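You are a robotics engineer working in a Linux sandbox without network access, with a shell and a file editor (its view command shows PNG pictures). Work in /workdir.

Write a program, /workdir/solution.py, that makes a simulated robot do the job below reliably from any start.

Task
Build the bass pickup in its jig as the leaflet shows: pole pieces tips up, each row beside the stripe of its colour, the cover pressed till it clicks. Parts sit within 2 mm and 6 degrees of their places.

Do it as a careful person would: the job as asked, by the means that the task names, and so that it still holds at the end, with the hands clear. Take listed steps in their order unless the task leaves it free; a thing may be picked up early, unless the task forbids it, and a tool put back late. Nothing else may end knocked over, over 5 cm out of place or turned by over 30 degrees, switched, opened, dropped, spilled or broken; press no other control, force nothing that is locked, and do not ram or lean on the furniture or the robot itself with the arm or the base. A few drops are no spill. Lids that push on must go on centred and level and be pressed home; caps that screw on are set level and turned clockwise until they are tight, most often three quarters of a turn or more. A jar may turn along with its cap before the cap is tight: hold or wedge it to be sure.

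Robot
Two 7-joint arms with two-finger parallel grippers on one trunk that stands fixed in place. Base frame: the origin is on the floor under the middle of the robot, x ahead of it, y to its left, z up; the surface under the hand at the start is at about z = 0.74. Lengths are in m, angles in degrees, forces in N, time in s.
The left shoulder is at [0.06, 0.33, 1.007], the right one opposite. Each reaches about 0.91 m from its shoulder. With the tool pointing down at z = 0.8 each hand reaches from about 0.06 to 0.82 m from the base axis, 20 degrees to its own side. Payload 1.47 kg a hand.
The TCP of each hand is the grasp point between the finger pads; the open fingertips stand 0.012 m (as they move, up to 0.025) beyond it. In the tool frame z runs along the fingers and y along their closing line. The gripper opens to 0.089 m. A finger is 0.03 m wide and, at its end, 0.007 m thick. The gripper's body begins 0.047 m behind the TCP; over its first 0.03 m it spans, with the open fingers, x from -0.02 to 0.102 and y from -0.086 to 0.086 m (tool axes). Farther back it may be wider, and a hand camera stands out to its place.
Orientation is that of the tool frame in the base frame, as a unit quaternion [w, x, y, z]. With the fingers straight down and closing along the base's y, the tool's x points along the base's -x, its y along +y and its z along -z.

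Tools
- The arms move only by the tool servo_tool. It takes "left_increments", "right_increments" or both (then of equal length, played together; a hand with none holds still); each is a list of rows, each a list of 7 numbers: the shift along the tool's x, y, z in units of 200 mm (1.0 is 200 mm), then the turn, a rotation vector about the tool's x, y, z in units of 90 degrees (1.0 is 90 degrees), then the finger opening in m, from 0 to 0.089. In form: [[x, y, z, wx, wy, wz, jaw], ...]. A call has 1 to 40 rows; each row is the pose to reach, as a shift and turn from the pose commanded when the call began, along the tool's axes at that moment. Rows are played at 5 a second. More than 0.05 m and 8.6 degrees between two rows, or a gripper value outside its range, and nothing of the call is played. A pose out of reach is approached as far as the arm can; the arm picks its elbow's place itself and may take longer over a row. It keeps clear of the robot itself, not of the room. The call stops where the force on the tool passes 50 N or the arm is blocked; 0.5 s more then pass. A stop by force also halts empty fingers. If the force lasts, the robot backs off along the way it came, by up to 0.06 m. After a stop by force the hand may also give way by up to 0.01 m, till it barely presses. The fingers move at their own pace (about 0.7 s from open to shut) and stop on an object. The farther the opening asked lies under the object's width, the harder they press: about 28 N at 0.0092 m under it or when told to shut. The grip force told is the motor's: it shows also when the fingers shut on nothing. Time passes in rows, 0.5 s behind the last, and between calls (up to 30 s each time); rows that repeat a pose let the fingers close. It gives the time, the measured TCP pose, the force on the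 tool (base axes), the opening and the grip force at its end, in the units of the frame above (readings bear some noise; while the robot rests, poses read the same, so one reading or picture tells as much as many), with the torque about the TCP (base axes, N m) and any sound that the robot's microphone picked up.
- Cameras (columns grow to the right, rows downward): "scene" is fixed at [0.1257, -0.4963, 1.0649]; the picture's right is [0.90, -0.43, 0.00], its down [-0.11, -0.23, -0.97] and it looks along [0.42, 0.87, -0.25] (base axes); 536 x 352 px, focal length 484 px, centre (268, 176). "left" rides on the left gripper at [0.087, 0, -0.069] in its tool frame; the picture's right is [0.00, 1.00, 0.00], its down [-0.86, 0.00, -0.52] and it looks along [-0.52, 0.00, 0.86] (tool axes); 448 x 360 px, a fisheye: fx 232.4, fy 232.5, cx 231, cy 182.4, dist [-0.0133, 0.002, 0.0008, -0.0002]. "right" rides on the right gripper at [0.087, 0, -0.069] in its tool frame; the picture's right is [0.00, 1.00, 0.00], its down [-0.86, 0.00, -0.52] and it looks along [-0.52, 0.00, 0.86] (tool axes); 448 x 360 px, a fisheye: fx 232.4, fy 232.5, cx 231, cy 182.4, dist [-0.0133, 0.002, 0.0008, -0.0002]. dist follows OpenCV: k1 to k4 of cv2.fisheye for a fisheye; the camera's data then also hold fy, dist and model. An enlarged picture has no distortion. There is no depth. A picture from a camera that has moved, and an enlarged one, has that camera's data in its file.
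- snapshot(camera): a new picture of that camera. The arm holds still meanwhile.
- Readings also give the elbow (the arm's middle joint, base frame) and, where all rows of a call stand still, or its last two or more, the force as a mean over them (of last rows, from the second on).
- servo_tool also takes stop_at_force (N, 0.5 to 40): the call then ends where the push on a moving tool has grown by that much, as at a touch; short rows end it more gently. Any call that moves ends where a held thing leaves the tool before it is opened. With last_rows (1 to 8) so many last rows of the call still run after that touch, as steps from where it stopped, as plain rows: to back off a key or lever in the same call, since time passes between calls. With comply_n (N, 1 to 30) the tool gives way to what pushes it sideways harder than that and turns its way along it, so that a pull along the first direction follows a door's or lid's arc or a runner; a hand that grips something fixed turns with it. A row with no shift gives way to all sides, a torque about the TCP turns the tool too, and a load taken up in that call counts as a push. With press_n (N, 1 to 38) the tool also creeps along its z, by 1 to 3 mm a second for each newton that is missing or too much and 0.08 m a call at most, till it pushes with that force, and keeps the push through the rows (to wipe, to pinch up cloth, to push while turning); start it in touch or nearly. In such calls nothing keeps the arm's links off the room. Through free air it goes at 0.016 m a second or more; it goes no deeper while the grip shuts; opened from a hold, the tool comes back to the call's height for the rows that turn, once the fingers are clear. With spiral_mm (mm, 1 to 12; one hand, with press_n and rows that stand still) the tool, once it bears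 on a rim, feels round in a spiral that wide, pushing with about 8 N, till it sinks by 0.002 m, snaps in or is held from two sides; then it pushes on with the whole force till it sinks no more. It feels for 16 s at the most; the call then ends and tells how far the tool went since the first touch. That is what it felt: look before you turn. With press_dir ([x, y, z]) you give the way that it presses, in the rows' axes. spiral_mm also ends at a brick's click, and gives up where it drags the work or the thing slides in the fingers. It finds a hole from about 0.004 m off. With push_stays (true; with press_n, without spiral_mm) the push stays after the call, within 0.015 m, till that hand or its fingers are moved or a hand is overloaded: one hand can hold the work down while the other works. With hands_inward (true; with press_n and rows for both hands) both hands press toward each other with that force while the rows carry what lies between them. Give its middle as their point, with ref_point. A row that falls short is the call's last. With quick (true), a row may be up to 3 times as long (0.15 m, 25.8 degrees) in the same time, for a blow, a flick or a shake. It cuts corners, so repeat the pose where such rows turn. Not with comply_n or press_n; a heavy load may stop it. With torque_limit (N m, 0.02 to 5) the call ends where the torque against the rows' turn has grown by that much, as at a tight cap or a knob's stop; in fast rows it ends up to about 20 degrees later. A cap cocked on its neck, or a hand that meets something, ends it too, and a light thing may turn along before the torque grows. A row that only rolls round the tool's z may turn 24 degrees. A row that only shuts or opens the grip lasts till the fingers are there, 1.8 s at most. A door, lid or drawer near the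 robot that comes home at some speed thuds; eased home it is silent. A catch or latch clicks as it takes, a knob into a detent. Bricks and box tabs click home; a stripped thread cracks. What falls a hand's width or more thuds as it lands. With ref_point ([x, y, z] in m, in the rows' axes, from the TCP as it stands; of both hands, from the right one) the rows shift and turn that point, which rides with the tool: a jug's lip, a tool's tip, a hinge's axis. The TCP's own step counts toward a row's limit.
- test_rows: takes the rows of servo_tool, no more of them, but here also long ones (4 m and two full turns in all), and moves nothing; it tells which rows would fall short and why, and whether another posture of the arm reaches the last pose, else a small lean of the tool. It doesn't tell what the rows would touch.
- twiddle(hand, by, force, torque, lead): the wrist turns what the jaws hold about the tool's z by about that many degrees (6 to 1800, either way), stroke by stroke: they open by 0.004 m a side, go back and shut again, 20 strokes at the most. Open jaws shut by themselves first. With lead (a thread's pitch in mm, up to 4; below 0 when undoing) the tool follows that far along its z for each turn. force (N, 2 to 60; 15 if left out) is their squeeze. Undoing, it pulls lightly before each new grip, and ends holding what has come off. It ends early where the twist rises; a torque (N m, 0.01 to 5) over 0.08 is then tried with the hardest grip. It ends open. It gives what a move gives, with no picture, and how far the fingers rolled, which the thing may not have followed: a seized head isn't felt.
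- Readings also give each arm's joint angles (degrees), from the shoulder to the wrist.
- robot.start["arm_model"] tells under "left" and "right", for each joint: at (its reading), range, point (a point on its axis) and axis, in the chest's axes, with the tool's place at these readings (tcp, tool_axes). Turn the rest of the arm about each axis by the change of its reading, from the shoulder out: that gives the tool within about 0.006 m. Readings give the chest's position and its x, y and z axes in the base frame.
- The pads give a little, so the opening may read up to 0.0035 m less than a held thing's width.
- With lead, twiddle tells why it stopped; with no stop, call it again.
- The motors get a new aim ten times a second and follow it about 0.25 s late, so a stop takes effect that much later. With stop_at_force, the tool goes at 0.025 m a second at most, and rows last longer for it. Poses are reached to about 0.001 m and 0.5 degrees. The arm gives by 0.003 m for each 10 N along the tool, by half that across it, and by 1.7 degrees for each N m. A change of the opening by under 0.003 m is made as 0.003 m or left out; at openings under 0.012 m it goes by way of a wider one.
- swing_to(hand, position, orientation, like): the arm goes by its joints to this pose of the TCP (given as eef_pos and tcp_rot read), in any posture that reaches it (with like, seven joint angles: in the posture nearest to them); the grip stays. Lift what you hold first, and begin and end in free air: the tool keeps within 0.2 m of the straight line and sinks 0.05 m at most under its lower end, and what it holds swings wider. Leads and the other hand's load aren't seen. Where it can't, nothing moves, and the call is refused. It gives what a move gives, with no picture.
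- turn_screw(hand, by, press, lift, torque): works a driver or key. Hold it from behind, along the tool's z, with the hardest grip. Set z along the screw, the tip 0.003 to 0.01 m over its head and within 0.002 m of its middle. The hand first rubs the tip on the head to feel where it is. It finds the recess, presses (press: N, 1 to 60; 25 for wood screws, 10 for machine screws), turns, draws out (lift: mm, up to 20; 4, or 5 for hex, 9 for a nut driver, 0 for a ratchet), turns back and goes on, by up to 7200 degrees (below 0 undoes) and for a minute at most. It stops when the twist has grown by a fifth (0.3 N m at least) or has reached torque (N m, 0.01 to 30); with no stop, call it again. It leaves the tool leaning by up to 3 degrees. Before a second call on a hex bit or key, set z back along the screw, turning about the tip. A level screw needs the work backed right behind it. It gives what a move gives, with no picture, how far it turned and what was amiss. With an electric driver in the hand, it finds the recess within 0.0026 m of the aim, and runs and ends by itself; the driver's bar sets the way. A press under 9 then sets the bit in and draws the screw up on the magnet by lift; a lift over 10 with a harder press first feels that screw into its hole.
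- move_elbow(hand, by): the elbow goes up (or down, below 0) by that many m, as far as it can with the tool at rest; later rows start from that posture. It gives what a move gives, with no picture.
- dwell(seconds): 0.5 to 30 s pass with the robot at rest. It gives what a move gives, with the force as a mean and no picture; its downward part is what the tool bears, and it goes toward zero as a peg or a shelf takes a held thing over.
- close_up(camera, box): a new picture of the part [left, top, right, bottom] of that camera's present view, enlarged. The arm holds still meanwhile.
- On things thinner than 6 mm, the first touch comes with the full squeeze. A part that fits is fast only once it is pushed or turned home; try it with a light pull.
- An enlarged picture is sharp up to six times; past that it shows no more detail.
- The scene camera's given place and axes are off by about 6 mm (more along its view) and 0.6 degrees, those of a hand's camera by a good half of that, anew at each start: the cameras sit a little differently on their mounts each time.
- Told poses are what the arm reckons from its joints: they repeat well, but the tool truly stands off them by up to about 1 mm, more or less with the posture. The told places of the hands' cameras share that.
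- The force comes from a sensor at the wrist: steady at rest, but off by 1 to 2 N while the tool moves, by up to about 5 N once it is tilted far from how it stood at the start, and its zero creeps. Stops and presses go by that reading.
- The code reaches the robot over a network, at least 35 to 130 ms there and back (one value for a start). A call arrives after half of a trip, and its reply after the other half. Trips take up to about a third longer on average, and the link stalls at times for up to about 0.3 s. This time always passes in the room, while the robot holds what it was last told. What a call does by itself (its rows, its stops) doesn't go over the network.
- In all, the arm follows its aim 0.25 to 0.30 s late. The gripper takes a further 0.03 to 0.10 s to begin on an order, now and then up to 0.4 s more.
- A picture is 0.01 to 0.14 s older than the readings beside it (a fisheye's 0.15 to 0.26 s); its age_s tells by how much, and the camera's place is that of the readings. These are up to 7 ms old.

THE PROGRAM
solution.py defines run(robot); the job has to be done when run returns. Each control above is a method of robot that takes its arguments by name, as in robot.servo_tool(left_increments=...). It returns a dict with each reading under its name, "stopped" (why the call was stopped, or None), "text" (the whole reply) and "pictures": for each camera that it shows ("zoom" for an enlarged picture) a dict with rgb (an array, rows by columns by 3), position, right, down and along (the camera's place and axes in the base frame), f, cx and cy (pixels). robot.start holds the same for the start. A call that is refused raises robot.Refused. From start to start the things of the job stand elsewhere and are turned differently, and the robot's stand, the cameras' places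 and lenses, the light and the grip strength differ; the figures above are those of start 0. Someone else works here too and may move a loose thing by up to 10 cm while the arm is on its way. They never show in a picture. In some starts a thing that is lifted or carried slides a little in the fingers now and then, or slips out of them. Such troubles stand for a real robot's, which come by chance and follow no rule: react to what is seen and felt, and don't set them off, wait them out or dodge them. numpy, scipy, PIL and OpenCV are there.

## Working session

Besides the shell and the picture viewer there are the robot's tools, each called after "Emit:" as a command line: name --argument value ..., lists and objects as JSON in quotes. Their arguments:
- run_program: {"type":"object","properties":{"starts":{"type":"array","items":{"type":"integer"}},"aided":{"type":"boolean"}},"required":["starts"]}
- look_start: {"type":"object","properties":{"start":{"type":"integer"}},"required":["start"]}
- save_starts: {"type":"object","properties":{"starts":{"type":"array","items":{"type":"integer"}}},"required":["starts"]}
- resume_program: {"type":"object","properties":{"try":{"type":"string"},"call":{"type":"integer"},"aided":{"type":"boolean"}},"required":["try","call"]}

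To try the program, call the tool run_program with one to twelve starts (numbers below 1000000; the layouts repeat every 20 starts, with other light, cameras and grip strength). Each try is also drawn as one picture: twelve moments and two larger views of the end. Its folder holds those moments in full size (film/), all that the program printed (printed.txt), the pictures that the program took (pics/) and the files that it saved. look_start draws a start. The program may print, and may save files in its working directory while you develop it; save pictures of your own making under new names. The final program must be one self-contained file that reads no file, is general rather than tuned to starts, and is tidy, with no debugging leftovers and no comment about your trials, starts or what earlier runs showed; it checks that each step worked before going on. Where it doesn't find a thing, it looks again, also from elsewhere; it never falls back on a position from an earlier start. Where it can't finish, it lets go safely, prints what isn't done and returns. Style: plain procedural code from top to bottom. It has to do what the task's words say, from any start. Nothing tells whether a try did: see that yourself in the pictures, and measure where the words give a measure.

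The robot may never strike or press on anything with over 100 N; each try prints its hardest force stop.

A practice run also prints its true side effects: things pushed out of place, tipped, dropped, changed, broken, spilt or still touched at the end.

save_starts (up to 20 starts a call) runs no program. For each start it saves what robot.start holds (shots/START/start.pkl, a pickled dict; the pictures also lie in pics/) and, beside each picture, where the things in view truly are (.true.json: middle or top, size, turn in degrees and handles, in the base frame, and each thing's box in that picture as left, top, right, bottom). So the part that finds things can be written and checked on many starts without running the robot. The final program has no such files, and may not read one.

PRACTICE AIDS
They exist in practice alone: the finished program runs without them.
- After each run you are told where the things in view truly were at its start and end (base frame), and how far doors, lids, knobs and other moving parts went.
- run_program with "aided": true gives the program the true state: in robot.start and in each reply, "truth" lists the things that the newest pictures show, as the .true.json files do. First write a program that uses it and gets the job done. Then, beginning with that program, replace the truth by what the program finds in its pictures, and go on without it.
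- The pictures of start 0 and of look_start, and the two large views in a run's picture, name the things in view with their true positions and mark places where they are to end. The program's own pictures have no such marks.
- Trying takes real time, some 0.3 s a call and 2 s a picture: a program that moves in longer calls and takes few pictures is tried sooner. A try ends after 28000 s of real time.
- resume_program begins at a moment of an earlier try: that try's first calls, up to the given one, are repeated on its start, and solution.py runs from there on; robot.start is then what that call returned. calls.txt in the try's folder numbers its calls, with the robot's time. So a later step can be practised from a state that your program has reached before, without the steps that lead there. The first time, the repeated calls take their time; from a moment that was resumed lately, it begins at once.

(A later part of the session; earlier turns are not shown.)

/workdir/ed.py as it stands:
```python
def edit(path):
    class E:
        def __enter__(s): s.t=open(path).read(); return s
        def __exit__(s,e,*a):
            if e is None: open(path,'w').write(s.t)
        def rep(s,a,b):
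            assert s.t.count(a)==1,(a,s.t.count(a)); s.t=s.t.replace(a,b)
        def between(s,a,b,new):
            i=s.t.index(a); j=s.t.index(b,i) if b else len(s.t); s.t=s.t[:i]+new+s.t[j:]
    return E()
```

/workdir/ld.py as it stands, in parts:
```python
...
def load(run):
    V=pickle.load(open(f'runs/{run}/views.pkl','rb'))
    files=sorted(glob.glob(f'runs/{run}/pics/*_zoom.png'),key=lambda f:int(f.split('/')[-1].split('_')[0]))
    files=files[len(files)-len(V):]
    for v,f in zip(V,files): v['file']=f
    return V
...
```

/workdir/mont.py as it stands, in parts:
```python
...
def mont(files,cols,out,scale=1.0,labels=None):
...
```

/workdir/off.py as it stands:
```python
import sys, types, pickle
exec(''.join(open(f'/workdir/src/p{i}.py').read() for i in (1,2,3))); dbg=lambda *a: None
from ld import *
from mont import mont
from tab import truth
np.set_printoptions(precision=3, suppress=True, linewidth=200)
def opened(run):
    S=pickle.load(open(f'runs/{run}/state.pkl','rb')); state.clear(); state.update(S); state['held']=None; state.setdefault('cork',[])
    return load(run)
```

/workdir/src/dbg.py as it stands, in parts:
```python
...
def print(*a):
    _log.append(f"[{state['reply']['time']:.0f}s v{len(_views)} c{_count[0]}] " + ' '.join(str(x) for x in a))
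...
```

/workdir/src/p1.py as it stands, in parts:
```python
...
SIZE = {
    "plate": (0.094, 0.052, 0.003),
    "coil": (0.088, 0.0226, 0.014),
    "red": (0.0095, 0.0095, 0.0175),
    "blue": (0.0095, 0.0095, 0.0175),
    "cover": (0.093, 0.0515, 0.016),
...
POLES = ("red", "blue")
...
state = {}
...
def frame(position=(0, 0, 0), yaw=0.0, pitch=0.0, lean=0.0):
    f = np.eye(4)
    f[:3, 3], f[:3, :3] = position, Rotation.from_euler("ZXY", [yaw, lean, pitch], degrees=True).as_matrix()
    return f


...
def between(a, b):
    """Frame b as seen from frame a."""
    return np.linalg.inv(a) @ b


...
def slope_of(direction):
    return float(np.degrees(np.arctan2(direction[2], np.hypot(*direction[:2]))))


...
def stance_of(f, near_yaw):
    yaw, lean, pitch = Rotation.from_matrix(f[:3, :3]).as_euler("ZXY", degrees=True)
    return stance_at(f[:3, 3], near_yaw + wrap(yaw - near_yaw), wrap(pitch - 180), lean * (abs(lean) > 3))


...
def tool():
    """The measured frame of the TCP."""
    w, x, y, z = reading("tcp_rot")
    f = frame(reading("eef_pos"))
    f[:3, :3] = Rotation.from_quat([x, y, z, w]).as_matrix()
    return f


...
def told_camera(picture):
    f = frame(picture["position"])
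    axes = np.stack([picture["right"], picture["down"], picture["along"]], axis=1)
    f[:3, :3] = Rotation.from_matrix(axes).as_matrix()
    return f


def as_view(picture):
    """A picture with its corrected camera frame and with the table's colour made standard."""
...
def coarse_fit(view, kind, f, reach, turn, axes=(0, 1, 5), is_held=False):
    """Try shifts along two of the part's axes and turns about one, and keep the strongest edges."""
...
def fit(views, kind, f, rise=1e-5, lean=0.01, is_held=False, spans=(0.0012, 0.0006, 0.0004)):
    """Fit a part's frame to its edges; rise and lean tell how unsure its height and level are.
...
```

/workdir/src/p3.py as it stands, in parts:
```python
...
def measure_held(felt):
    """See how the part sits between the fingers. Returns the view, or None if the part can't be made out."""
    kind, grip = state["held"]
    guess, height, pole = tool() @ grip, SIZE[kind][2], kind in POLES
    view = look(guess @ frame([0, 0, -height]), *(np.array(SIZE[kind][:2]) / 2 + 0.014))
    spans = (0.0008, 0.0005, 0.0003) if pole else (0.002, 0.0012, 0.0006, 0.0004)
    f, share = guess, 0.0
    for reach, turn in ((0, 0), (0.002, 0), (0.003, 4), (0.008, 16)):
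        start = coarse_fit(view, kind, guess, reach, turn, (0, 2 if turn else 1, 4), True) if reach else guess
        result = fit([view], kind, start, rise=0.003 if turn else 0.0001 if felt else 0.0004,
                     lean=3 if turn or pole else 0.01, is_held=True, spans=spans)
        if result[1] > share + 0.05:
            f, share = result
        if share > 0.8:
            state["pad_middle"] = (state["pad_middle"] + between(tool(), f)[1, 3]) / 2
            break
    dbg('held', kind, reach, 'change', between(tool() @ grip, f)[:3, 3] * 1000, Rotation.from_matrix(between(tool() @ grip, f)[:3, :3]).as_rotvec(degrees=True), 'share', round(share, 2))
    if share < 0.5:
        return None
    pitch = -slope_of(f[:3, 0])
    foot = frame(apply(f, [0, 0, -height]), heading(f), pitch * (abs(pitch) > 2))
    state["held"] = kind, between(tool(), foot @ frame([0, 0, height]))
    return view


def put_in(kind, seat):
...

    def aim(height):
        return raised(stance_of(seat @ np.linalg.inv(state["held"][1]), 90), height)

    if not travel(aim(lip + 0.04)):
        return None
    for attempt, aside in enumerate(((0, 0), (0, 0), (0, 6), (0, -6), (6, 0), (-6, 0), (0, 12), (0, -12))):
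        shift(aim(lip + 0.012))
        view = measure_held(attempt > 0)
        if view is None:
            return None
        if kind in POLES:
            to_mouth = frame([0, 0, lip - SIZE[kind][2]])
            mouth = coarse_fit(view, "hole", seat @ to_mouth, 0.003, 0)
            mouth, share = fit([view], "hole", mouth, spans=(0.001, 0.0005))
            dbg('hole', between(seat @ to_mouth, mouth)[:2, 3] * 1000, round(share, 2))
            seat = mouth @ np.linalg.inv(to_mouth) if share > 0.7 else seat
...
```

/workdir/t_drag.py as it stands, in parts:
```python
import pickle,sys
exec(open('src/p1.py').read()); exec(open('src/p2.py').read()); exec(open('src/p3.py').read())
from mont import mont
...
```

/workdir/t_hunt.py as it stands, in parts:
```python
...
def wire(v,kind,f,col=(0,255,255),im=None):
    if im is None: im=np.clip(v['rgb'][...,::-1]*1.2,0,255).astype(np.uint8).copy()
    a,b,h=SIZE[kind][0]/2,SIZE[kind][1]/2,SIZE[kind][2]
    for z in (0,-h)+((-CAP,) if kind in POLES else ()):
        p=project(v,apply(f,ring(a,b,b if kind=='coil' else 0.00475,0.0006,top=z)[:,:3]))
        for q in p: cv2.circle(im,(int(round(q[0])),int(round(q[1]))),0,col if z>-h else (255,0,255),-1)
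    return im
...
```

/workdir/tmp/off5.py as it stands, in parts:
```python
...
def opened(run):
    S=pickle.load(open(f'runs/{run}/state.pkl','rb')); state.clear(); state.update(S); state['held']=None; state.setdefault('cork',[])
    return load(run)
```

Emit:
run_program --starts '[208,202]' --aided true

```text
start 208: the program ran to its end; ended at 456 s after 385 calls; force stops 1, the hardest at 50 N; side effects: none; picture: runs/048_start208/film.png
truly, at the start (base frame, m): brass base plate middle [0.605, 0.388, 0.757], turned -99.0 degrees; pickup coil middle [0.526, 0.382, 0.747], turned -89.0 degrees; pickup coil middle [0.444, 0.231, 0.747], turned 129.0 degrees; red-tipped pole piece middle [0.406, 0.111, 0.754], turned -81.0 degrees; blue-tipped pole piece middle [0.411, 0.081, 0.754], turned -81.0 degrees; blue-tipped pole piece middle [0.54, 0.034, 0.749], turned -7.0 degrees; red-tipped pole piece middle [0.475, -0.089, 0.749], turned -85.0 degrees; red-tipped pole piece middle [0.562, 0.007, 0.749], turned 140.0 degrees; red-tipped pole piece middle [0.61, -0.048, 0.749], turned 174.0 degrees; blue-tipped pole piece middle [0.559, -0.026, 0.749], turned 71.0 degrees; eight-hole pickup cover middle [0.664, -0.006, 0.748], turned 79.0 degrees; magnet block middle [0.431, 0.069, 0.745], turned -81.0 degrees; white power lead middle [0.466, -0.21, 0.742]; white power plug middle [0.577, -0.186, 0.745], turned 90.0 degrees; white power plug middle [0.577, -0.234, 0.745], turned 90.0 degrees; yellow patch plug middle [0.567, -0.296, 0.747], turned 90.0 degrees
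truly, at the end (base frame, m): brass base plate middle [0.579, 0.17, 0.765], turned -90.0 degrees; pickup coil middle [0.567, 0.17, 0.77], turned -90.0 degrees; pickup coil middle [0.591, 0.17, 0.77], turned 90.0 degrees; red-tipped pole piece middle [0.567, 0.179, 0.772], turned -61.0 degrees; blue-tipped pole piece middle [0.591, 0.161, 0.772], turned -54.0 degrees; blue-tipped pole piece middle [0.591, 0.142, 0.772], turned 11.0 degrees; red-tipped pole piece middle [0.567, 0.199, 0.772], turned -56.0 degrees; blue-tipped pole piece middle [0.591, 0.18, 0.772], turned -78.0 degrees; red-tipped pole piece middle [0.568, 0.16, 0.772], turned 130.0 degrees; red-tipped pole piece middle [0.567, 0.142, 0.772], turned -112.0 degrees; blue-tipped pole piece middle [0.591, 0.199, 0.772], turned 102.0 degrees; eight-hole pickup cover middle [0.579, 0.17, 0.771], turned 89.0 degrees; magnet block middle [0.431, 0.069, 0.745], turned -81.0 degrees; small cork block middle [0.605, 0.388, 0.746], turned -99.0 degrees; yellow patch lead middle [0.457, -0.32, 0.743]; white power lead middle [0.466, -0.21, 0.742]

start 202: the program ran to its end; ended at 445 s after 374 calls; force stops 0; side effects: none; picture: runs/048_start202/film.png
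truly, at the start (base frame, m): brass base plate middle [0.582, 0.338, 0.757], turned -69.0 degrees; pickup coil middle [0.443, 0.299, 0.747], turned -20.0 degrees; pickup coil middle [0.345, 0.311, 0.747], turned -108.0 degrees; red-tipped pole piece middle [0.398, 0.136, 0.749], turned 124.0 degrees; blue-tipped pole piece middle [0.358, 0.182, 0.749], turned 115.0 degrees; blue-tipped pole piece middle [0.447, 0.106, 0.749], turned 30.0 degrees; red-tipped pole piece middle [0.43, -0.045, 0.754], turned -90.0 degrees; blue-tipped pole piece middle [0.418, 0.18, 0.749], turned -156.0 degrees; red-tipped pole piece middle [0.62, 0.135, 0.749], turned 1.0 degrees; red-tipped pole piece middle [0.555, 0.003, 0.749], turned -121.0 degrees; blue-tipped pole piece middle [0.563, -0.083, 0.749], turned 64.0 degrees; eight-hole pickup cover middle [0.62, 0.019, 0.748], turned -89.0 degrees; white power plug middle [0.527, -0.186, 0.745], turned 90.0 degrees; white power lead middle [0.416, -0.21, 0.742]; magnet block middle [0.448, 0.0, 0.745], turned -90.0 degrees; white power plug middle [0.527, -0.234, 0.745], turned 90.0 degrees
truly, at the end (base frame, m): brass base plate middle [0.529, 0.17, 0.765], turned -90.0 degrees; pickup coil middle [0.541, 0.17, 0.77], turned -90.0 degrees; pickup coil middle [0.517, 0.17, 0.77], turned -90.0 degrees; red-tipped pole piece middle [0.517, 0.199, 0.772], turned 142.0 degrees; blue-tipped pole piece middle [0.541, 0.18, 0.772], turned 124.0 degrees; blue-tipped pole piece middle [0.541, 0.142, 0.772], turned 44.0 degrees; red-tipped pole piece middle [0.517, 0.18, 0.772], turned -57.0 degrees; blue-tipped pole piece middle [0.541, 0.161, 0.772], turned -146.0 degrees; red-tipped pole piece middle [0.518, 0.161, 0.772], turned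 11.0 degrees; red-tipped pole piece middle [0.517, 0.142, 0.772], turned -92.0 degrees; blue-tipped pole piece middle [0.541, 0.199, 0.772], turned 97.0 degrees; eight-hole pickup cover middle [0.529, 0.17, 0.771], turned -90.0 degrees; small cork block middle [0.582, 0.338, 0.746], turned -69.0 degrees; yellow patch lead middle [0.407, -0.32, 0.743]; yellow patch plug middle [0.517, -0.344, 0.747], turned 90.0 degrees; yellow patch plug middle [0.517, -0.296, 0.747], turned 90.0 degrees
```

```bash
cd /workdir && grep -n -B7 -A5 'passed its limit' runs/048_start208/log.txt | cut -c1-300; python dg.py 048; grep -n 'plate' runs/048_start208/log.txt | cut -c1-220 | sed -n 2,12p; python - <<'E'
import cv2,numpy as np,json
ims=[]
for n in ('060','072','077','104','136'):
    im=cv2.imread(f'runs/047_start208/pics/{n}_zoom.png'); print(n,im.shape,json.load(open(f'runs/047_start208/pics/{n}_zoom.json'))['position'])
    s=420/im.shape[0]; im=cv2.resize(im,None,fx=s,fy=s); ims.append(im)
cv2.imwrite('tmp/m.png',np.hstack(ims[1:]))
E
```

```text
20-[28s v5 c18]     dwell [0.622, 0.1701, 0.8623] stopped: None J [42.3, 31.7, -32.0, 96.6, 19.5, 57.2, -86.7] F [-0.1, -0.2, 0.1] []
21-[29s v6 c19] route 1 [ 0.5819  0.2001  0.8124 90.      0.      0.    ] J [ 44.  29. -33. 111.  21.  46. -90.]
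22-[29s v6 c20]     swing_to [0.5814, 0.2001, 0.8119] stopped: None J [42.7, 28.0, -31.3, 111.4, 20.1, 45.9, -90.0] F [0.1, -0.1, 0.1] []
23-[30s v6 c21]     dwell [0.5819, 0.2001, 0.8121] stopped: None J [42.7, 28.1, -31.3, 111.2, 20.1, 46.0, -89.9] F [0.3, 0.0, 0.1] []
24-[32s v7 c23]     servo_tool [0.5819, 0.2002, 0.8121] stopped: None J [42.7, 28.1, -31.3, 111.3, 20.1, 46.0, -89.9] F [0.2, -0.1, 0.2] []
25-[34s v7 c24]     swing_to [0.5789, 0.1713, 0.8008] stopped: None J [44.2, 29.9, -29.7, 110.3, 20.5, 45.0, -87.0] F [-0.1, 0.1, -0.1] []
26-[34s v7 c25]     servo_tool [0.5796, 0.1709, 0.7849] stopped: stopped in row 6 (left hand): the force on the tool changed by as much as was asked; the commanded pose now lies on the row's line, as far along as the tool got J [44.6, 32.1, -29.9, 110.3, 22.7, 43.4, -88.3] F [-0.3, 0.2, 1.0] []
27:[36s v7 c26]     servo_tool [0.5798, 0.1714, 0.785] stopped: stopped in row 1 (left hand): the force on the tool passed its limit at 50 N (the readings are from after the stop); the commanded pose is now the measured one J [44.6, 32.1, -29.9, 110.3, 22.7, 43.4, -88.4] F [-0.1, -0.1, 0.2] []
28-[37s v7 c27]     servo_tool [0.5785, 0.1703, 0.8007] stopped: None J [45.2, 30.1, -30.7, 110.3, 21.2, 45.1, -87.3] F [0.0, 0.2, 0.0] []
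29-[38s v7 c27] calib z 751.3647669415561 felt 753.6330901930099
30-[38s v7 c27] jig [578.8024 170.716  753.6328] -89.94 corr [ 2.6439  0.7066 -0.1309] [-0.0636  0.0466  0.0553] med 0.031 6
31-[38s v7 c28]     swing_to [0.5785, 0.171, 0.8304] stopped: None J [46.0, 26.9, -31.9, 109.6, 18.6, 48.5, -85.6] F [-0.1, -0.1, -0.1] []
32-[39s v7 c28] route 1 [ 0.5388  0.3507  0.9812 90.      0.      0.    ] J [  79.   15.  -88.  113.   16.   68. -105.]
== 048_start202
  [440s v62 c370] cover felt 0.8
  [442s v63 c373] DONE
  [445s v63 c374] real 643 views 63
== 048_start208
  [36s v7 c26] servo_tool [0.579, 0.171, 0.785] stopped: stopped in row 1 (left hand): the force on the tool passed its limit at 50 N (the readings are 
  [130s v24 c104] first look coil [0.456 0.217 0.754] moved 0.018 [0.444 0.231 0.754] share 0.95
  [181s v31 c149] down red 1 touched True left 2.5 xy [ 0.434 -0.114] F [0.2, -0.4, 0.4]
  [216s v36 c180] down red 1 touched True left 3.4 xy [-0.146 -0.488] F [0.2, -0.1, 0.2]
  [451s v64 c381] cover felt 0.7
  [453s v65 c384] DONE
  [456s v65 c385] real 668 views 65
49:[62s v16 c48] first look plate [0.606  0.3899 0.7548] moved 0.001 [0.6055 0.3891 0.7558] share 1.0
65:[78s v18 c61] held plate 0 change [ 0.2707 -0.3152 -0.5569] [-0.     -0.      0.0503] share 0.97
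68:[80s v18 c63] down plate 0 touched True left 0.22 xy [0.2846 0.3828] F [0.1, -0.3, 0.4]
75:[88s v18 c69] plate felt -0.1
78:[90s v19 c72] inspect plate [-0.0905 -0.3623 -0.0001] -0.17 coloured 0.98 share 0.73
060 (448, 448, 3) [0.5921, 0.3029, 0.8621]
072 (448, 448, 3) [0.5795, 0.0842, 0.8633]
077 (448, 448, 3) [0.5768, 0.0859, 0.8624]
104 (448, 448, 3) [0.5752, 0.0932, 0.8644]
136 (448, 448, 3) [0.5772, 0.0839, 0.8647]
```

View /workdir/tmp/m.png

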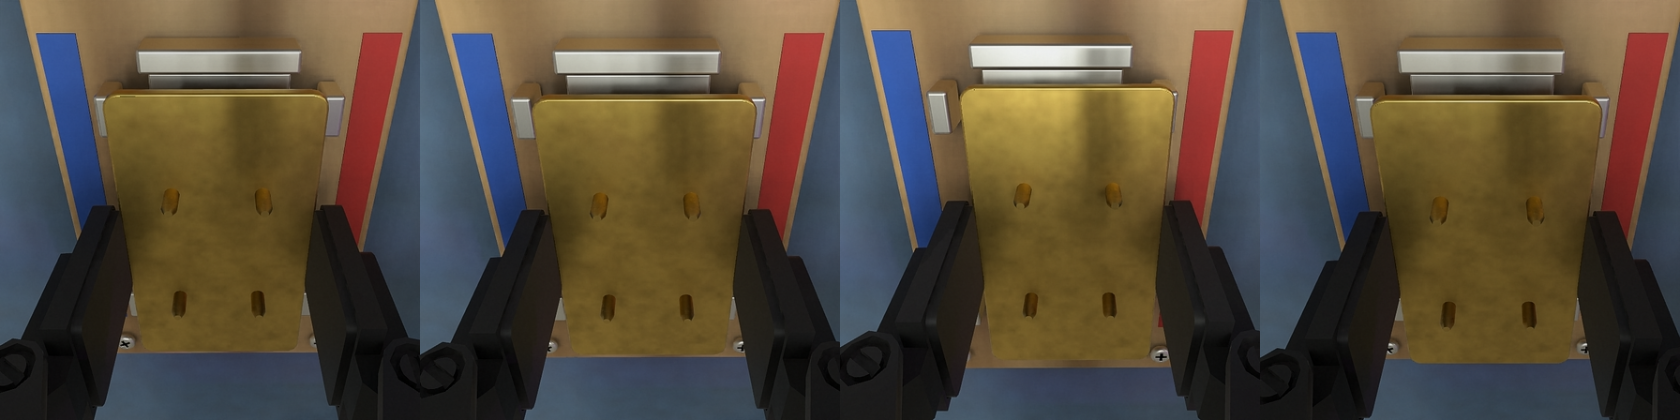

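```bash
cd /workdir && cat > t_plate.py <<'E'
exec(open('t_hunt.py').read().split("if __name__")[0])
import zlib,json
snaps=pickle.load(open('runs/048_start208/snaps.pkl','rb')); state.update(pickle.loads(zlib.decompress(snaps[59])),lens=snaps['lens'])
print(state['held'][1][:3,3]*1000, state['pad_middle'])
dbg=lambda *a: print('  ',*a)
ims=[]
for k,n in enumerate(sys.argv[1:]):
    p=json.load(open(f'runs/047_start208/pics/{n}_zoom.json')); p['rgb']=cv2.imread(f'runs/047_start208/pics/{n}_zoom.png')[...,::-1]
    T=told_camera(p)@np.linalg.inv(state['mount']); tool=lambda:T; reading=lambda name:0.0515
    v=as_view(p); look=lambda *a:v
    measure_held(k>0); g=state['held'][1]; f=T@g
    print(n,'tool',stance_of(T,90)*[1000,1000,1000,1,1,1],'grip',g[:3,3]*1000,Rotation.from_matrix(between(frame(pitch=180),g)[:3,:3]).as_rotvec(degrees=True),'vs seat',between(state['jig'],f)[:3,3]*1000)
    ims.append(wire(v,'plate',f))
mont(ims,4,'tmp/m.png',0.9)
E
python t_plate.py 072 077 081 086 091 095 100 104
```

```text
[ 0.    0.   16.29] 0.0
   held plate 0 change [-1.364 -1.249  0.45 ] [0.    0.    0.167] share 0.83
072 tool [579.503 170.523 793.904  90.135   0.064   0.   ] grip [ 1.367 -1.244 15.841] [-0.087 -0.064  0.167] vs seat [ 1.577  1.923 24.43 ]
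   held plate 0.003 change [ 1.386  1.24  -4.175] [-1.068  0.509 -0.712] share 0.99
077 tool [577.1   172.232 793.015  90.09    0.057  -0.   ] grip [ 0.007 -0.072 20.015] [ 0.103 -0.056 -0.552] vs seat [-1.491 -1.593 19.367]
   held plate 0 change [0.497 0.122 0.011] [-0.     0.     0.515] share 0.99
081 tool [574.347 176.327 787.935  89.939  -0.022   0.   ] grip [-0.495  0.083 20.004] [-0.626  0.022 -0.038] vs seat [-6.119 -4.751 14.3  ]
   held plate 0 change [-0.378 -0.013 -0.005] [-0.    -0.    -0.004] share 1.0
086 tool [574.647 173.357 788.279  89.702   0.28    0.   ] grip [-0.102  0.038 20.008] [-0.01  -0.28  -0.041] vs seat [-2.65  -4.195 14.637]
   held plate 0 change [-0.417  0.094 -0.013] [ 0.    -0.     0.251] share 0.83
091 tool [575.434 174.06  788.84   90.53    4.143   0.   ] grip [ 0.315  0.162 20.023] [-0.569 -0.281  0.208] vs seat [-1.583 -3.705 15.261]
   held plate 0.003 change [ 0.484 -0.143  0.787] [-0.697 -3.363 -0.651] share 0.97
095 tool [577.844 172.829 792.19   90.448   4.249  -0.   ] grip [-0.134 -0.044 19.234] [ 0.141 -4.249 -0.384] vs seat [-0.823 -0.861 19.366]
   held plate 0 change [0.22  0.133 0.007] [-0.     0.     0.315] share 0.99
100 tool [575.896 176.205 788.572  90.011   4.19    0.   ] grip [-0.357  0.114 19.21 ] [-0.377 -4.191 -0.088] vs seat [-4.444 -3.143 15.755]
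   held plate 0 change [-0.232  0.016 -0.006] [-0.    -0.     0.038] share 0.9
104 tool [574.906 174.117 788.771  90.225   4.332   0.   ] grip [-0.119  0.122 19.234] [-0.216 -4.332 -0.044] vs seat [-2.07  -4.083 15.951]
```

View /workdir/tmp/m.png

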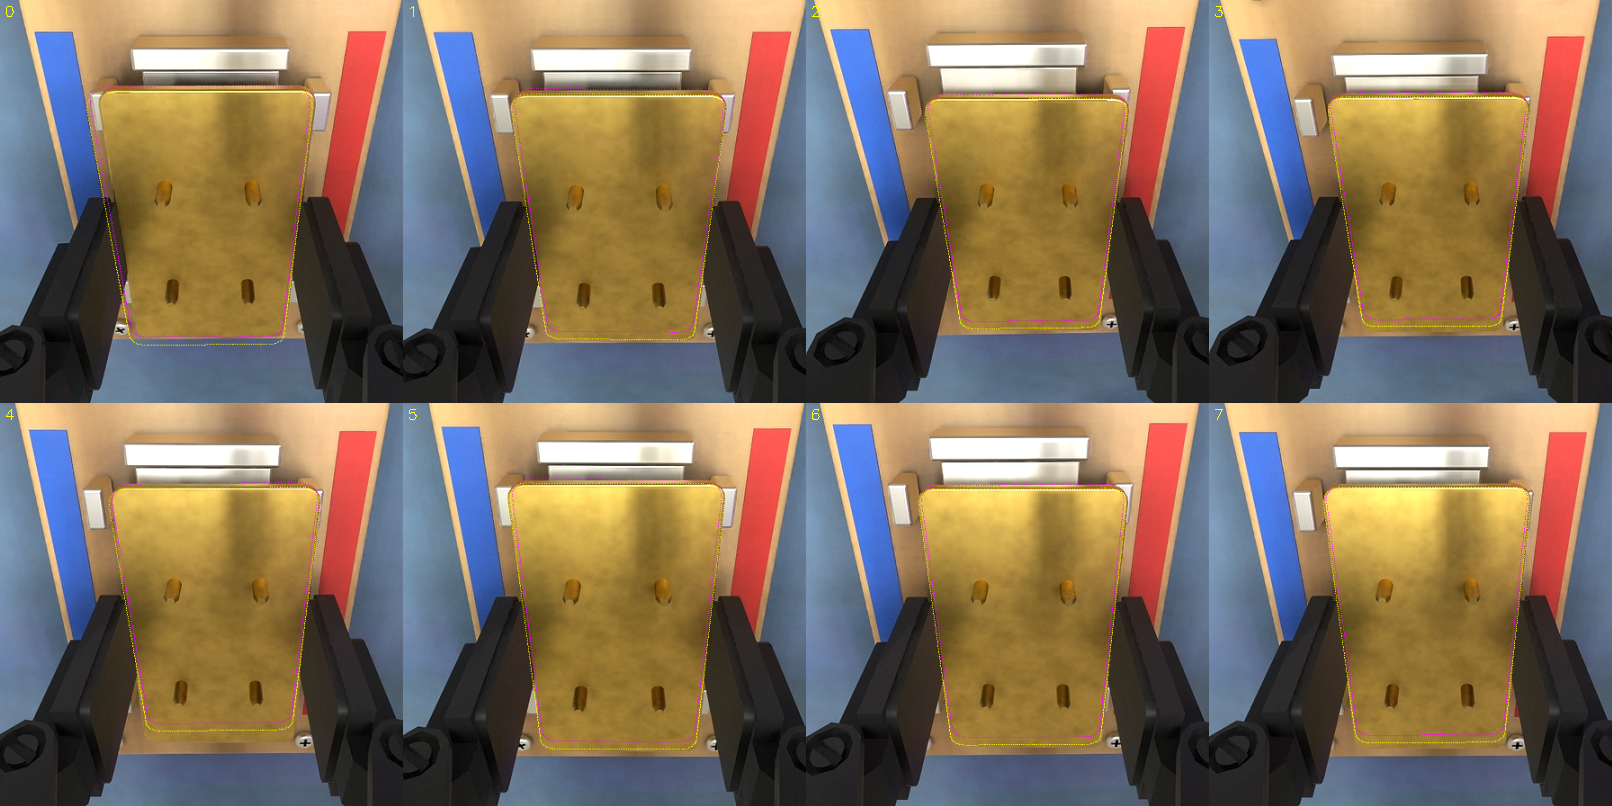

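```bash
cd /workdir && cat > t_held.py <<'E'
exec(open('t_hunt.py').read().split("if __name__")[0])
import zlib,json,glob,multiprocessing as mp
SL=[(0,0,0),(0,0.002,0),(0,0.004,0),(0.001,0.0055,0),(0.002,0.003,4),(-0.002,0.001,-5),(0.004,0.002,0)]
def job(run):
    global tool,look,dbg
    V=opened(run); snaps=pickle.load(open(f'runs/{run}/snaps.pkl','rb')); out=[]
    for v in V:
        if 'measure_held' not in v['caller'] or v['call'] not in snaps: continue
        before,after=(pickle.loads(zlib.decompress(snaps[c])) for c in (v['call']-1,v['call']))
        kind=v['held'][0]
        if not after['held'] or (kind in POLES)!=(sys.argv[2]=='p') or kind in POLES and len(before['built'])%3: continue
        ref=after['held'][1]; v=rgb(v); tool=lambda:v['tool']; look=lambda *a:dict(v,held=state['held'])
        for dx,dz,dp in SL:
            g=frame([-dx,0,-dz])@ref@frame(pitch=dp); g[1,3]=before['pad_middle']
            state.update(held=(kind,g),pad_middle=before['pad_middle']); note=[]; dbg=lambda *a:note.append(a)
            for k in range(2):
                ok=measure_held(k>0) is not None; e=between(ref,state['held'][1])
                out.append((run,v['call'],kind,(dx,dz,dp),k,ok,np.hypot(*e[:2,3])*1000,e[2,3]*1000,note[-1][-1],(ref[1,3]-before['pad_middle'])*1000))
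        del v['rgb']
    return out
if __name__=='__main__':
    t0=time.time()
    with mp.Pool(2) as p: R=sum(p.map(job,[d[5:] for pat in sys.argv[3:] for d in sorted(glob.glob(f'runs/{pat}*'))],1),[])
    pickle.dump(R,open(f'tmp/{sys.argv[1]}.pkl','wb')); print(len(R),round(time.time()-t0))
    for kind in sorted({r[2] for r in R}):
        print(kind,'off middle max',np.max([abs(r[9]) for r in R if r[2]==kind]).round(2),'share min',min(r[8] for r in R if r[2]==kind and r[3]==SL[0]),' bad first/second of',sum(r[2]==kind for r in R)//14,[tuple(int(sum(r[6]>0.6 or not r[5] for r in R if r[2]==kind and r[3]==s and r[4]==k)) for k in (0,1)) for s in SL])
E
export OMP_NUM_THREADS=1 OPENBLAS_NUM_THREADS=1; python t_held.py held_old s 042 046 048; python t_held.py heldp_old p 042
```

```text
1050 33
coil off middle max 1.11 share min 0.84  bad first/second of 38 [(2, 3), (34, 25), (29, 21), (27, 19), (29, 21), (29, 21), (30, 21)]
cover off middle max 0.29 share min 0.83  bad first/second of 20 [(0, 0), (7, 3), (0, 0), (0, 0), (0, 0), (0, 0), (0, 0)]
plate off middle max 1.04 share min 0.83  bad first/second of 17 [(1, 1), (7, 6), (14, 14), (10, 10), (3, 3), (2, 2), (2, 1)]
644 18
blue off middle max 0.8 share min 0.9  bad first/second of 20 [(0, 0), (20, 20), (11, 11), (20, 20), (2, 2), (18, 18), (7, 7)]
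red off middle max 0.59 share min 0.86  bad first/second of 26 [(1, 1), (25, 25), (8, 8), (23, 23), (5, 5), (17, 17), (8, 9)]
```

```bash
cd /workdir && cat > t_held2.py <<'E'
exec(open('t_hunt.py').read().split("if __name__")[0])
import zlib,json,glob,multiprocessing as mp
def job(run):
    V=opened(run); snaps=pickle.load(open(f'runs/{run}/snaps.pkl','rb')); out=[]
    for v in V:
        if 'measure_held' not in v['caller'] or v['call'] not in snaps: continue
        before,after=(pickle.loads(zlib.decompress(snaps[c])) for c in (v['call']-1,v['call']))
        kind=v['held'][0]
        if not after['held'] or kind in POLES and len(before['built'])%3: continue
        ref=v['tool']@after['held'][1]; v=rgb(v); row=[]
        spans=(0.0008, 0.0005, 0.0003) if kind in POLES else (0.002, 0.0012, 0.0006, 0.0004)
        for lean in (0.01,3):
            f,s=fit([v],kind,ref,rise=0.003,lean=lean,is_held=True,spans=spans); e=between(ref,f)
            row+=[e[0,3]*1000,e[2,3]*1000,slope_of(e[:3,0]),s]
        out.append((run,v['call'],kind,row,(after['held'][1][1,3]-before['pad_middle'])*1000)); del v['rgb']
    return out
if __name__=='__main__':
    with mp.Pool(2) as p: R=sum(p.map(job,[d[5:] for pat in sys.argv[1:] for d in sorted(glob.glob(f'runs/{pat}*'))],1),[])
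    for kind in SIZE:
        A=np.array([r[3]+[r[4]] for r in R if r[2]==kind]); print(kind,len(A)); print('  med',np.median(A,0).round(2)); print('  p5 ',np.percentile(A,5,axis=0).round(2)); print('  p95',np.percentile(A,95,axis=0).round(2))
    for r in R:
        if r[2] not in POLES and (abs(r[3][1])>0.8 or abs(r[4])>0.6): print(r[:3],np.round(r[3],2),round(r[4],2))
E
export OMP_NUM_THREADS=1 OPENBLAS_NUM_THREADS=1; python t_held2.py 042 045 046 048
```

```text
plate 23
  med [ 0.21 -0.42 -0.    0.91  0.16 -0.29 -0.06  0.92 -0.23]
  p5  [-0.13 -0.97 -0.    0.85 -0.09 -1.1  -0.72  0.85 -0.77]
  p95 [0.53 0.64 0.   0.97 0.44 0.36 0.63 0.97 0.96]
coil 48
  med [ 0.47 -0.56  0.    0.97  0.78 -0.82  0.54  0.98 -0.05]
  p5  [-0.74 -1.18  0.    0.92 -0.21 -1.54  0.24  0.93 -0.71]
  p95 [1.04 0.55 0.   1.   1.31 0.03 0.92 1.   0.32]
red 53
  med [-0.14  0.1  -0.    0.95  0.02  0.04 -0.12  0.95 -0.02]
  p5  [-0.69 -1.16 -0.    0.84 -0.38 -0.65 -0.54  0.86 -0.39]
  p95 [0.74 0.86 0.   0.99 0.49 0.45 0.29 0.98 0.3 ]
blue 32
  med [-0.16  0.18 -0.    0.94 -0.11  0.16 -0.03  0.94  0.03]
  p5  [-1.01 -0.61 -0.    0.89 -0.53 -0.45 -0.39  0.9  -0.4 ]
  p95 [0.48 1.26 0.   0.98 0.26 0.76 0.24 0.98 0.42]
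cover 29
  med [ 0.01 -0.    0.    0.89  0.03 -0.01  0.06  0.9   0.02]
  p5  [-0.18 -0.11 -0.    0.85 -0.13 -0.17 -0.07  0.85 -0.26]
  p95 [0.11 0.15 0.   0.95 0.24 0.14 0.51 0.94 0.22]
('042_start100', 59, 'plate') [ 0.51 -0.72 -0.    0.86  0.34 -0.52 -0.19  0.87] -0.71
('042_start101', 59, 'plate') [ 0.44 -0.69 -0.    0.84  0.36 -0.53 -0.06  0.85] -0.63
('042_start103', 59, 'plate') [-0.47  1.52  0.    0.93 -0.4   1.76  0.6   0.89] -0.58
('042_start103', 86, 'coil') [ 0.74 -0.81  0.    0.99  0.88 -0.95  0.27  0.98] -0.16
('042_start112', 59, 'plate') [ 0.39 -0.65 -0.    0.94  0.31 -1.2  -1.    0.96] 0.95
('042_start113', 59, 'plate') [ 0.28 -0.42 -0.    0.92  0.2  -0.77 -0.74  0.91] 1.04
('042_start114', 97, 'plate') [ 0.53 -0.86 -0.    0.91  0.3  -0.3   0.16  0.94] 0.79
('042_start114', 172, 'coil') [ 0.99 -1.15  0.    0.96  1.39 -1.56  0.63  0.99] 0.08
('042_start116', 59, 'plate') [-0.14 -0.42  0.    0.97  0.01 -0.21  0.75  0.91] -0.78
('042_start116', 104, 'coil') [ 0.84 -0.87  0.    0.97  1.12 -1.18  0.48  0.98] -0.45
('042_start117', 59, 'plate') [ 0.44 -0.59  0.    0.9   0.45 -0.48  0.17  0.93] -0.75
('042_start119', 86, 'coil') [ 0.83 -0.94  0.    1.    1.08 -1.23  0.56  1.  ] -0.3
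('042_start119', 113, 'coil') [ 0.81 -0.95  0.    0.98  0.95 -1.09  0.23  0.99] 0.31
('045_start11', 293, 'coil') [ 0.84 -0.97  0.    0.96  1.01 -1.12  0.35  0.99] 0.13
('045_start14', 99, 'plate') [ 0.6  -1.04 -0.    0.93  0.46 -1.13 -0.51  0.92] 0.96
('045_start17', 258, 'coil') [ 1.08 -1.3   0.    0.96  1.32 -1.52  0.45  0.97] 0.03
('045_start2', 162, 'coil') [ 1.04 -1.1   0.    0.99  1.28 -1.3   0.39  0.98] -0.34
('045_start2', 229, 'coil') [ 0.81 -1.06  0.    0.98  0.92 -1.15  0.16  0.97] 0.58
('045_start5', 142, 'coil') [ 0.29 -0.57  0.    0.99  0.87 -1.14  0.92  0.99] -1.04
('045_start5', 264, 'coil') [-0.71  0.57  0.    0.96 -0.04 -0.15  0.86  0.94] -0.78
('045_start8', 118, 'plate') [-0.1  -0.98 -0.    0.97 -0.09 -0.8   0.27  0.96] -0.82
('046_start0', 171, 'coil') [-0.03  0.04  0.    0.95  0.31 -0.32  0.45  0.96] -1.11
('046_start10', 126, 'coil') [ 0.75 -0.88  0.    0.97  1.21 -1.36  0.81  0.98] -0.29
('046_start15', 192, 'coil') [ 1.04 -1.06 -0.    1.    1.04 -1.05 -0.01  1.  ] -0.21
('046_start19', 185, 'coil') [ 0.98 -1.22  0.    0.97  1.28 -1.55  0.54  0.97] 0.03
('046_start7', 126, 'coil') [ 0.81 -0.97  0.    0.93  1.01 -1.27  0.49  0.97] 0.31
('048_start202', 86, 'coil') [ 0.7  -0.84  0.    0.98  1.1  -1.26  0.88  0.98] -0.3
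('048_start202', 113, 'coil') [ 0.86 -0.93  0.    0.93  1.26 -1.37  0.56  0.96] 0.03
('048_start208', 89, 'coil') [ 1.05 -1.19  0.    0.98  1.39 -1.55  0.58  0.98] -0.59
('048_start208', 116, 'coil') [ 0.72 -0.8   0.    0.95  1.15 -1.27  0.59  0.98] -0.23
```

```bash
cd /workdir && python - <<'E'
from ed import edit
with edit('src/p3.py') as e:
    e.between('''    f, share = guess, 0.0
    for reach, turn in ((0, 0), (0.002, 0)''','''    dbg('held', kind''','''    f, share, best = guess, 0.0, 0.0
    for reach, turn in ((0, 0), (0.002, 0), (0.003, 4), (0.008, 16)):  # with a turn, it is free to have slid
        start = coarse_fit(view, kind, guess, reach, turn, (0, 2 if turn else 1, 4), True) if reach else guess
        fitted, found = fit([view], kind, start, rise=0.003 if turn else 0.0001 if felt else 0.0004,
                            lean=3 if turn or pole else 0.01, is_held=True, spans=spans)
        slid = turn and not felt and guess[2, 3] - fitted[2, 3] > 0.0016
        merit = found + (0.03 if slid else -0.08 if reach else 0)
        if merit > best:
            f, share, best = fitted, found, merit
    if share > 0.8:
        state["pad_middle"] = (state["pad_middle"] + between(tool(), f)[1, 3]) / 2
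''')
    e.rep('view = measure_held(attempt > 0)','view = measure_held(attempt > 0 and kind in POLES)')
E
grep -n -A26 '^def measure_held' src/p3.py | cut -c1-150 | sed -n 5,20p
sed -i "s/measure_held(k>0)/measure_held(k>0 and kind in POLES)/; s/r\[6\]>0.6 or/r[6]>(0.6 if s==SL[0] or kind in POLES else 1.4) or/" t_held.py; sed -i 's/measure_held(k>0)/measure_held(False)/' t_plate.py
export OMP_NUM_THREADS=1 OPENBLAS_NUM_THREADS=1; python t_held.py held_new s 042 046 048; python t_held.py heldp_new p 042; python t_plate.py 072 077 081 086 091 095 100 104 | grep held; python - <<'E'
import pickle,numpy as np
for n in ('held','heldp'):
  for w in ('old','new'):
    R=pickle.load(open(f'tmp/{n}_{w}.pkl','rb'))
    for kind in sorted({r[2] for r in R}):
        print(w,kind,[ (round(float(np.median(x)),1),round(float(np.percentile(x,90)),1)) for s in dict.fromkeys(r[3] for r in R) for x in [[r[6] for r in R if r[2]==kind and r[3]==s and r[4]==0]]])
E
```

```text
316-    view = look(guess @ frame([0, 0, -height]), *(np.array(SIZE[kind][:2]) / 2 + 0.014))
317-    spans = (0.0008, 0.0005, 0.0003) if pole else (0.002, 0.0012, 0.0006, 0.0004)
318-    f, share, best = guess, 0.0, 0.0
319-    for reach, turn in ((0, 0), (0.002, 0), (0.003, 4), (0.008, 16)):  # with a turn, it is free to have slid
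320-        start = coarse_fit(view, kind, guess, reach, turn, (0, 2 if turn else 1, 4), True) if reach else guess
321-        fitted, found = fit([view], kind, start, rise=0.003 if turn else 0.0001 if felt else 0.0004,
322-                            lean=3 if turn or pole else 0.01, is_held=True, spans=spans)
323-        slid = turn and not felt and guess[2, 3] - fitted[2, 3] > 0.0016
324-        merit = found + (0.03 if slid else -0.08 if reach else 0)
325-        if merit > best:
326-            f, share, best = fitted, found, merit
327-    if share > 0.8:
328-        state["pad_middle"] = (state["pad_middle"] + between(tool(), f)[1, 3]) / 2
329-    dbg('held', kind, reach, 'change', between(tool() @ grip, f)[:3, 3] * 1000, Rotation.from_matrix(between(tool() @ grip, f)[:3, :3]).as_rotvec(
330-    if share < 0.5:
331-        return None
1050 96
coil off middle max 1.11 share min 0.89  bad first/second of 38 [(5, 11), (5, 0), (4, 0), (2, 1), (3, 0), (7, 0), (7, 0)]
cover off middle max 0.29 share min 0.83  bad first/second of 20 [(0, 0), (0, 0), (0, 0), (0, 0), (0, 0), (0, 0), (0, 0)]
plate off middle max 1.04 share min 0.83  bad first/second of 17 [(1, 1), (1, 2), (4, 3), (3, 3), (2, 1), (1, 1), (0, 0)]
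644 43
blue off middle max 0.8 share min 0.9  bad first/second of 20 [(0, 0), (4, 4), (11, 10), (20, 19), (2, 2), (13, 13), (7, 7)]
red off middle max 0.59 share min 0.86  bad first/second of 26 [(1, 1), (8, 8), (8, 8), (23, 23), (8, 8), (11, 11), (8, 9)]
   held plate 0.008 change [ 0.093  0.113 -3.387] [-0.728 -0.206 -0.307] share 0.96
   held plate 0.008 change [-0.025 -0.032 -0.114] [-0.    -0.     0.187] share 0.97
   held plate 0.008 change [0.243 0.021 0.052] [-0.     0.     0.081] share 0.99
   held plate 0.008 change [-0.29  -0.02  -0.137] [-0. -0.  0.] share 1.0
   held plate 0.008 change [0.238 0.054 0.694] [-1.165 -3.155 -0.325] share 0.99
   held plate 0.008 change [ 0.053 -0.027  0.047] [-0.     0.     0.174] share 0.96
   held plate 0.008 change [0.012 0.091 0.052] [-0.     0.     0.073] share 0.99
   held plate 0.008 change [-0.172  0.013 -0.114] [-0.    -0.     0.042] share 0.9
old coil [(0.3, 0.5), (1.1, 1.5), (0.9, 1.4), (0.7, 1.3), (0.9, 1.4), (1.0, 1.5), (1.0, 1.5)]
old cover [(0.1, 0.1), (0.5, 0.7), (0.1, 0.2), (0.1, 0.2), (0.1, 0.2), (0.1, 0.3), (0.1, 0.3)]
old plate [(0.1, 0.2), (0.4, 1.5), (1.8, 2.2), (1.5, 3.0), (0.3, 1.1), (0.4, 0.7), (0.4, 0.6)]
new coil [(0.3, 0.8), (0.9, 1.4), (0.9, 1.4), (0.7, 1.3), (0.9, 1.4), (1.0, 1.5), (1.0, 1.5)]
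new cover [(0.1, 0.1), (0.1, 0.5), (0.1, 0.2), (0.1, 0.2), (0.1, 0.3), (0.1, 0.3), (0.1, 0.3)]
new plate [(0.1, 0.2), (0.3, 1.1), (0.4, 1.8), (0.3, 1.7), (0.3, 1.1), (0.4, 0.6), (0.3, 0.5)]
old blue [(0.0, 0.0), (1.5, 1.6), (0.7, 1.8), (2.2, 4.4), (0.4, 0.6), (0.8, 1.9), (0.4, 7.0)]
old red [(0.0, 0.1), (1.6, 1.8), (0.3, 0.8), (1.0, 5.6), (0.3, 0.7), (0.7, 0.9), (0.5, 1.0)]
new blue [(0.0, 0.0), (0.2, 1.5), (0.7, 1.8), (2.0, 7.2), (0.4, 0.6), (0.8, 2.1), (0.4, 11.6)]
new red [(0.0, 0.1), (0.3, 0.9), (0.4, 0.8), (1.0, 7.6), (0.4, 1.1), (0.4, 0.9), (0.5, 1.0)]
```

```bash
cd /workdir && python - <<'E'
from ed import edit
with edit('src/p3.py') as e:
    e.rep('f, share, best = guess, 0.0, 0.0','f, share = guess, 0.0')
    e.between('''        slid = turn and not felt''','''    if share > 0.8:
        state["pad_middle"]''','''        slid = kind == "plate" and guess[2, 3] - fitted[2, 3] > 0.0016
        if found > share + (-0.03 if slid else 0.05):
            f, share = fitted, found
        if share > 0.8 and kind != "plate":  # a plate that has slid still fits its old place at one corner
            break
''')
    e.rep('view = measure_held(attempt > 0 and kind in POLES)','view = measure_held(attempt > 0)')
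E
sed -n 311,340p src/p3.py | cut -c1-130; sed -i "s/measure_held(k>0 and kind in POLES)/measure_held(k>0)/" t_held.py; sed -i 's/measure_held(False)/measure_held(k>0)/' t_plate.py
export OMP_NUM_THREADS=1 OPENBLAS_NUM_THREADS=1; python t_held.py held_new s 042 045 046 048;  python t_plate.py 072 077 081 086 091 095 100 104 | grep held | cut -c1-100; python - <<'E'
import pickle,numpy as np
R=pickle.load(open(f'tmp/held_new.pkl','rb'))
for r in R:
    if r[2]=='plate' and r[4]==0 and (r[6]>1.4 or r[3]==(0,0,0) and r[6]>0.3): print(r[:2],r[3],np.round(r[6:],2))
E
```

```text
def measure_held(felt):
    """See how the part sits between the fingers. Returns the view, or None if the part can't be made out."""
    kind, grip = state["held"]
    guess, height, pole = tool() @ grip, SIZE[kind][2], kind in POLES
    view = look(guess @ frame([0, 0, -height]), *(np.array(SIZE[kind][:2]) / 2 + 0.014))
    spans = (0.0008, 0.0005, 0.0003) if pole else (0.002, 0.0012, 0.0006, 0.0004)
    f, share = guess, 0.0
    for reach, turn in ((0, 0), (0.002, 0), (0.003, 4), (0.008, 16)):  # with a turn, it is free to have slid
        start = coarse_fit(view, kind, guess, reach, turn, (0, 2 if turn else 1, 4), True) if reach else guess
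        fitted, found = fit([view], kind, start, rise=0.003 if turn else 0.0001 if felt else 0.0004,
                            lean=3 if turn or pole else 0.01, is_held=True, spans=spans)
        slid = kind == "plate" and guess[2, 3] - fitted[2, 3] > 0.0016
        if found > share + (-0.03 if slid else 0.05):
            f, share = fitted, found
        if share > 0.8 and kind != "plate":  # a plate that has slid still fits its old place at one corner
            break
    if share > 0.8:
        state["pad_middle"] = (state["pad_middle"] + between(tool(), f)[1, 3]) / 2
    dbg('held', kind, reach, 'change', between(tool() @ grip, f)[:3, 3] * 1000, Rotation.from_matrix(between(tool() @ grip, f)[:3,
    if share < 0.5:
        return None
    pitch = -slope_of(f[:3, 0])
    foot = frame(apply(f, [0, 0, -height]), heading(f), pitch * (abs(pitch) > 2))
    state["held"] = kind, between(tool(), foot @ frame([0, 0, height]))
    return view


def put_in(kind, seat):
    """Lower the held part into its seat and let go. Returns the seat as it was last seen, or None."""
1400 41
coil off middle max 1.11 share min 0.84  bad first/second of 48 [(2, 3), (9, 4), (4, 0), (0, 0), (4, 0), (9, 0), (9, 0)]
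cover off middle max 0.34 share min 0.83  bad first/second of 29 [(0, 0), (0, 0), (0, 0), (0, 0), (0, 0), (0, 0), (0, 0)]
plate off middle max 1.04 share min 0.83  bad first/second of 23 [(2, 1), (1, 1), (6, 5), (6, 5), (2, 1), (1, 1), (0, 0)]
   held plate 0.008 change [-0.03  -0.002 -4.994] [-1.232  2.392 -0.559] share 0.96
   held plate 0.008 change [0.035 0.114 0.002] [-0.    -0.     0.464] share 0.99
   held plate 0.008 change [ 0.22  -0.023  0.005] [-0.    -0.     0.088] share 0.96
   held plate 0.008 change [-0.305  0.005 -0.004] [-0.   -0.   -0.01] share 0.96
   held plate 0.008 change [0.262 0.063 1.568] [-1.134 -4.866 -0.341] share 0.99
   held plate 0.008 change [ 0.458 -0.037  0.018] [-0.     0.     0.198] share 0.97
   held plate 0.008 change [-0.473  0.093 -0.019] [-0.992  1.596 -0.314] share 1.0
   held plate 0.008 change [0.366 0.069 0.008] [-0.     0.     0.396] share 0.9
('042_start100', 59) (0, 0.004, 0) [ 1.52  2.12  0.9  -0.71]
('042_start100', 59) (0.001, 0.0055, 0) [ 1.52  2.11  0.9  -0.71]
('042_start100', 59) (0.002, 0.003, 4) [ 1.52  1.92  0.9  -0.71]
('042_start100', 59) (-0.002, 0.001, -5) [ 1.5   2.28  0.9  -0.71]
('042_start101', 59) (0, 0.004, 0) [ 1.81  4.07  0.88 -0.63]
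('042_start103', 59) (0, 0, 0) [ 0.63  0.52  0.86 -0.58]
('042_start112', 59) (0, 0.002, 0) [2.4  4.27 0.91 0.95]
('042_start112', 59) (0, 0.004, 0) [1.79 4.07 0.88 0.95]
('042_start112', 59) (0.001, 0.0055, 0) [2.37 4.53 0.91 0.95]
('042_start112', 59) (0.002, 0.003, 4) [2.39 4.23 0.91 0.95]
('042_start113', 59) (0, 0.004, 0) [2.05 3.77 0.91 1.04]
('042_start116', 59) (0, 0, 0) [ 0.33 -0.12  0.97 -0.78]
('042_start119', 59) (0.001, 0.0055, 0) [3.06 5.55 0.93 0.17]
('045_start14', 99) (0, 0, 0) [ 0.64 -0.75  0.95  0.96]
('045_start17', 115) (0, 0, 0) [ 0.43  0.2   0.89 -0.23]
('045_start8', 118) (0, 0.004, 0) [ 2.36  3.62  0.85 -0.82]
('046_start15', 59) (0.001, 0.0055, 0) [ 3.02  5.42  0.92 -0.08]
('046_start19', 118) (0, 0.004, 0) [ 2.29  4.33  0.77 -0.51]
('046_start19', 118) (0.001, 0.0055, 0) [ 2.82  5.44  0.93 -0.51]
('048_start202', 59) (0.001, 0.0055, 0) [ 2.03  7.54  0.78 -0.02]
```

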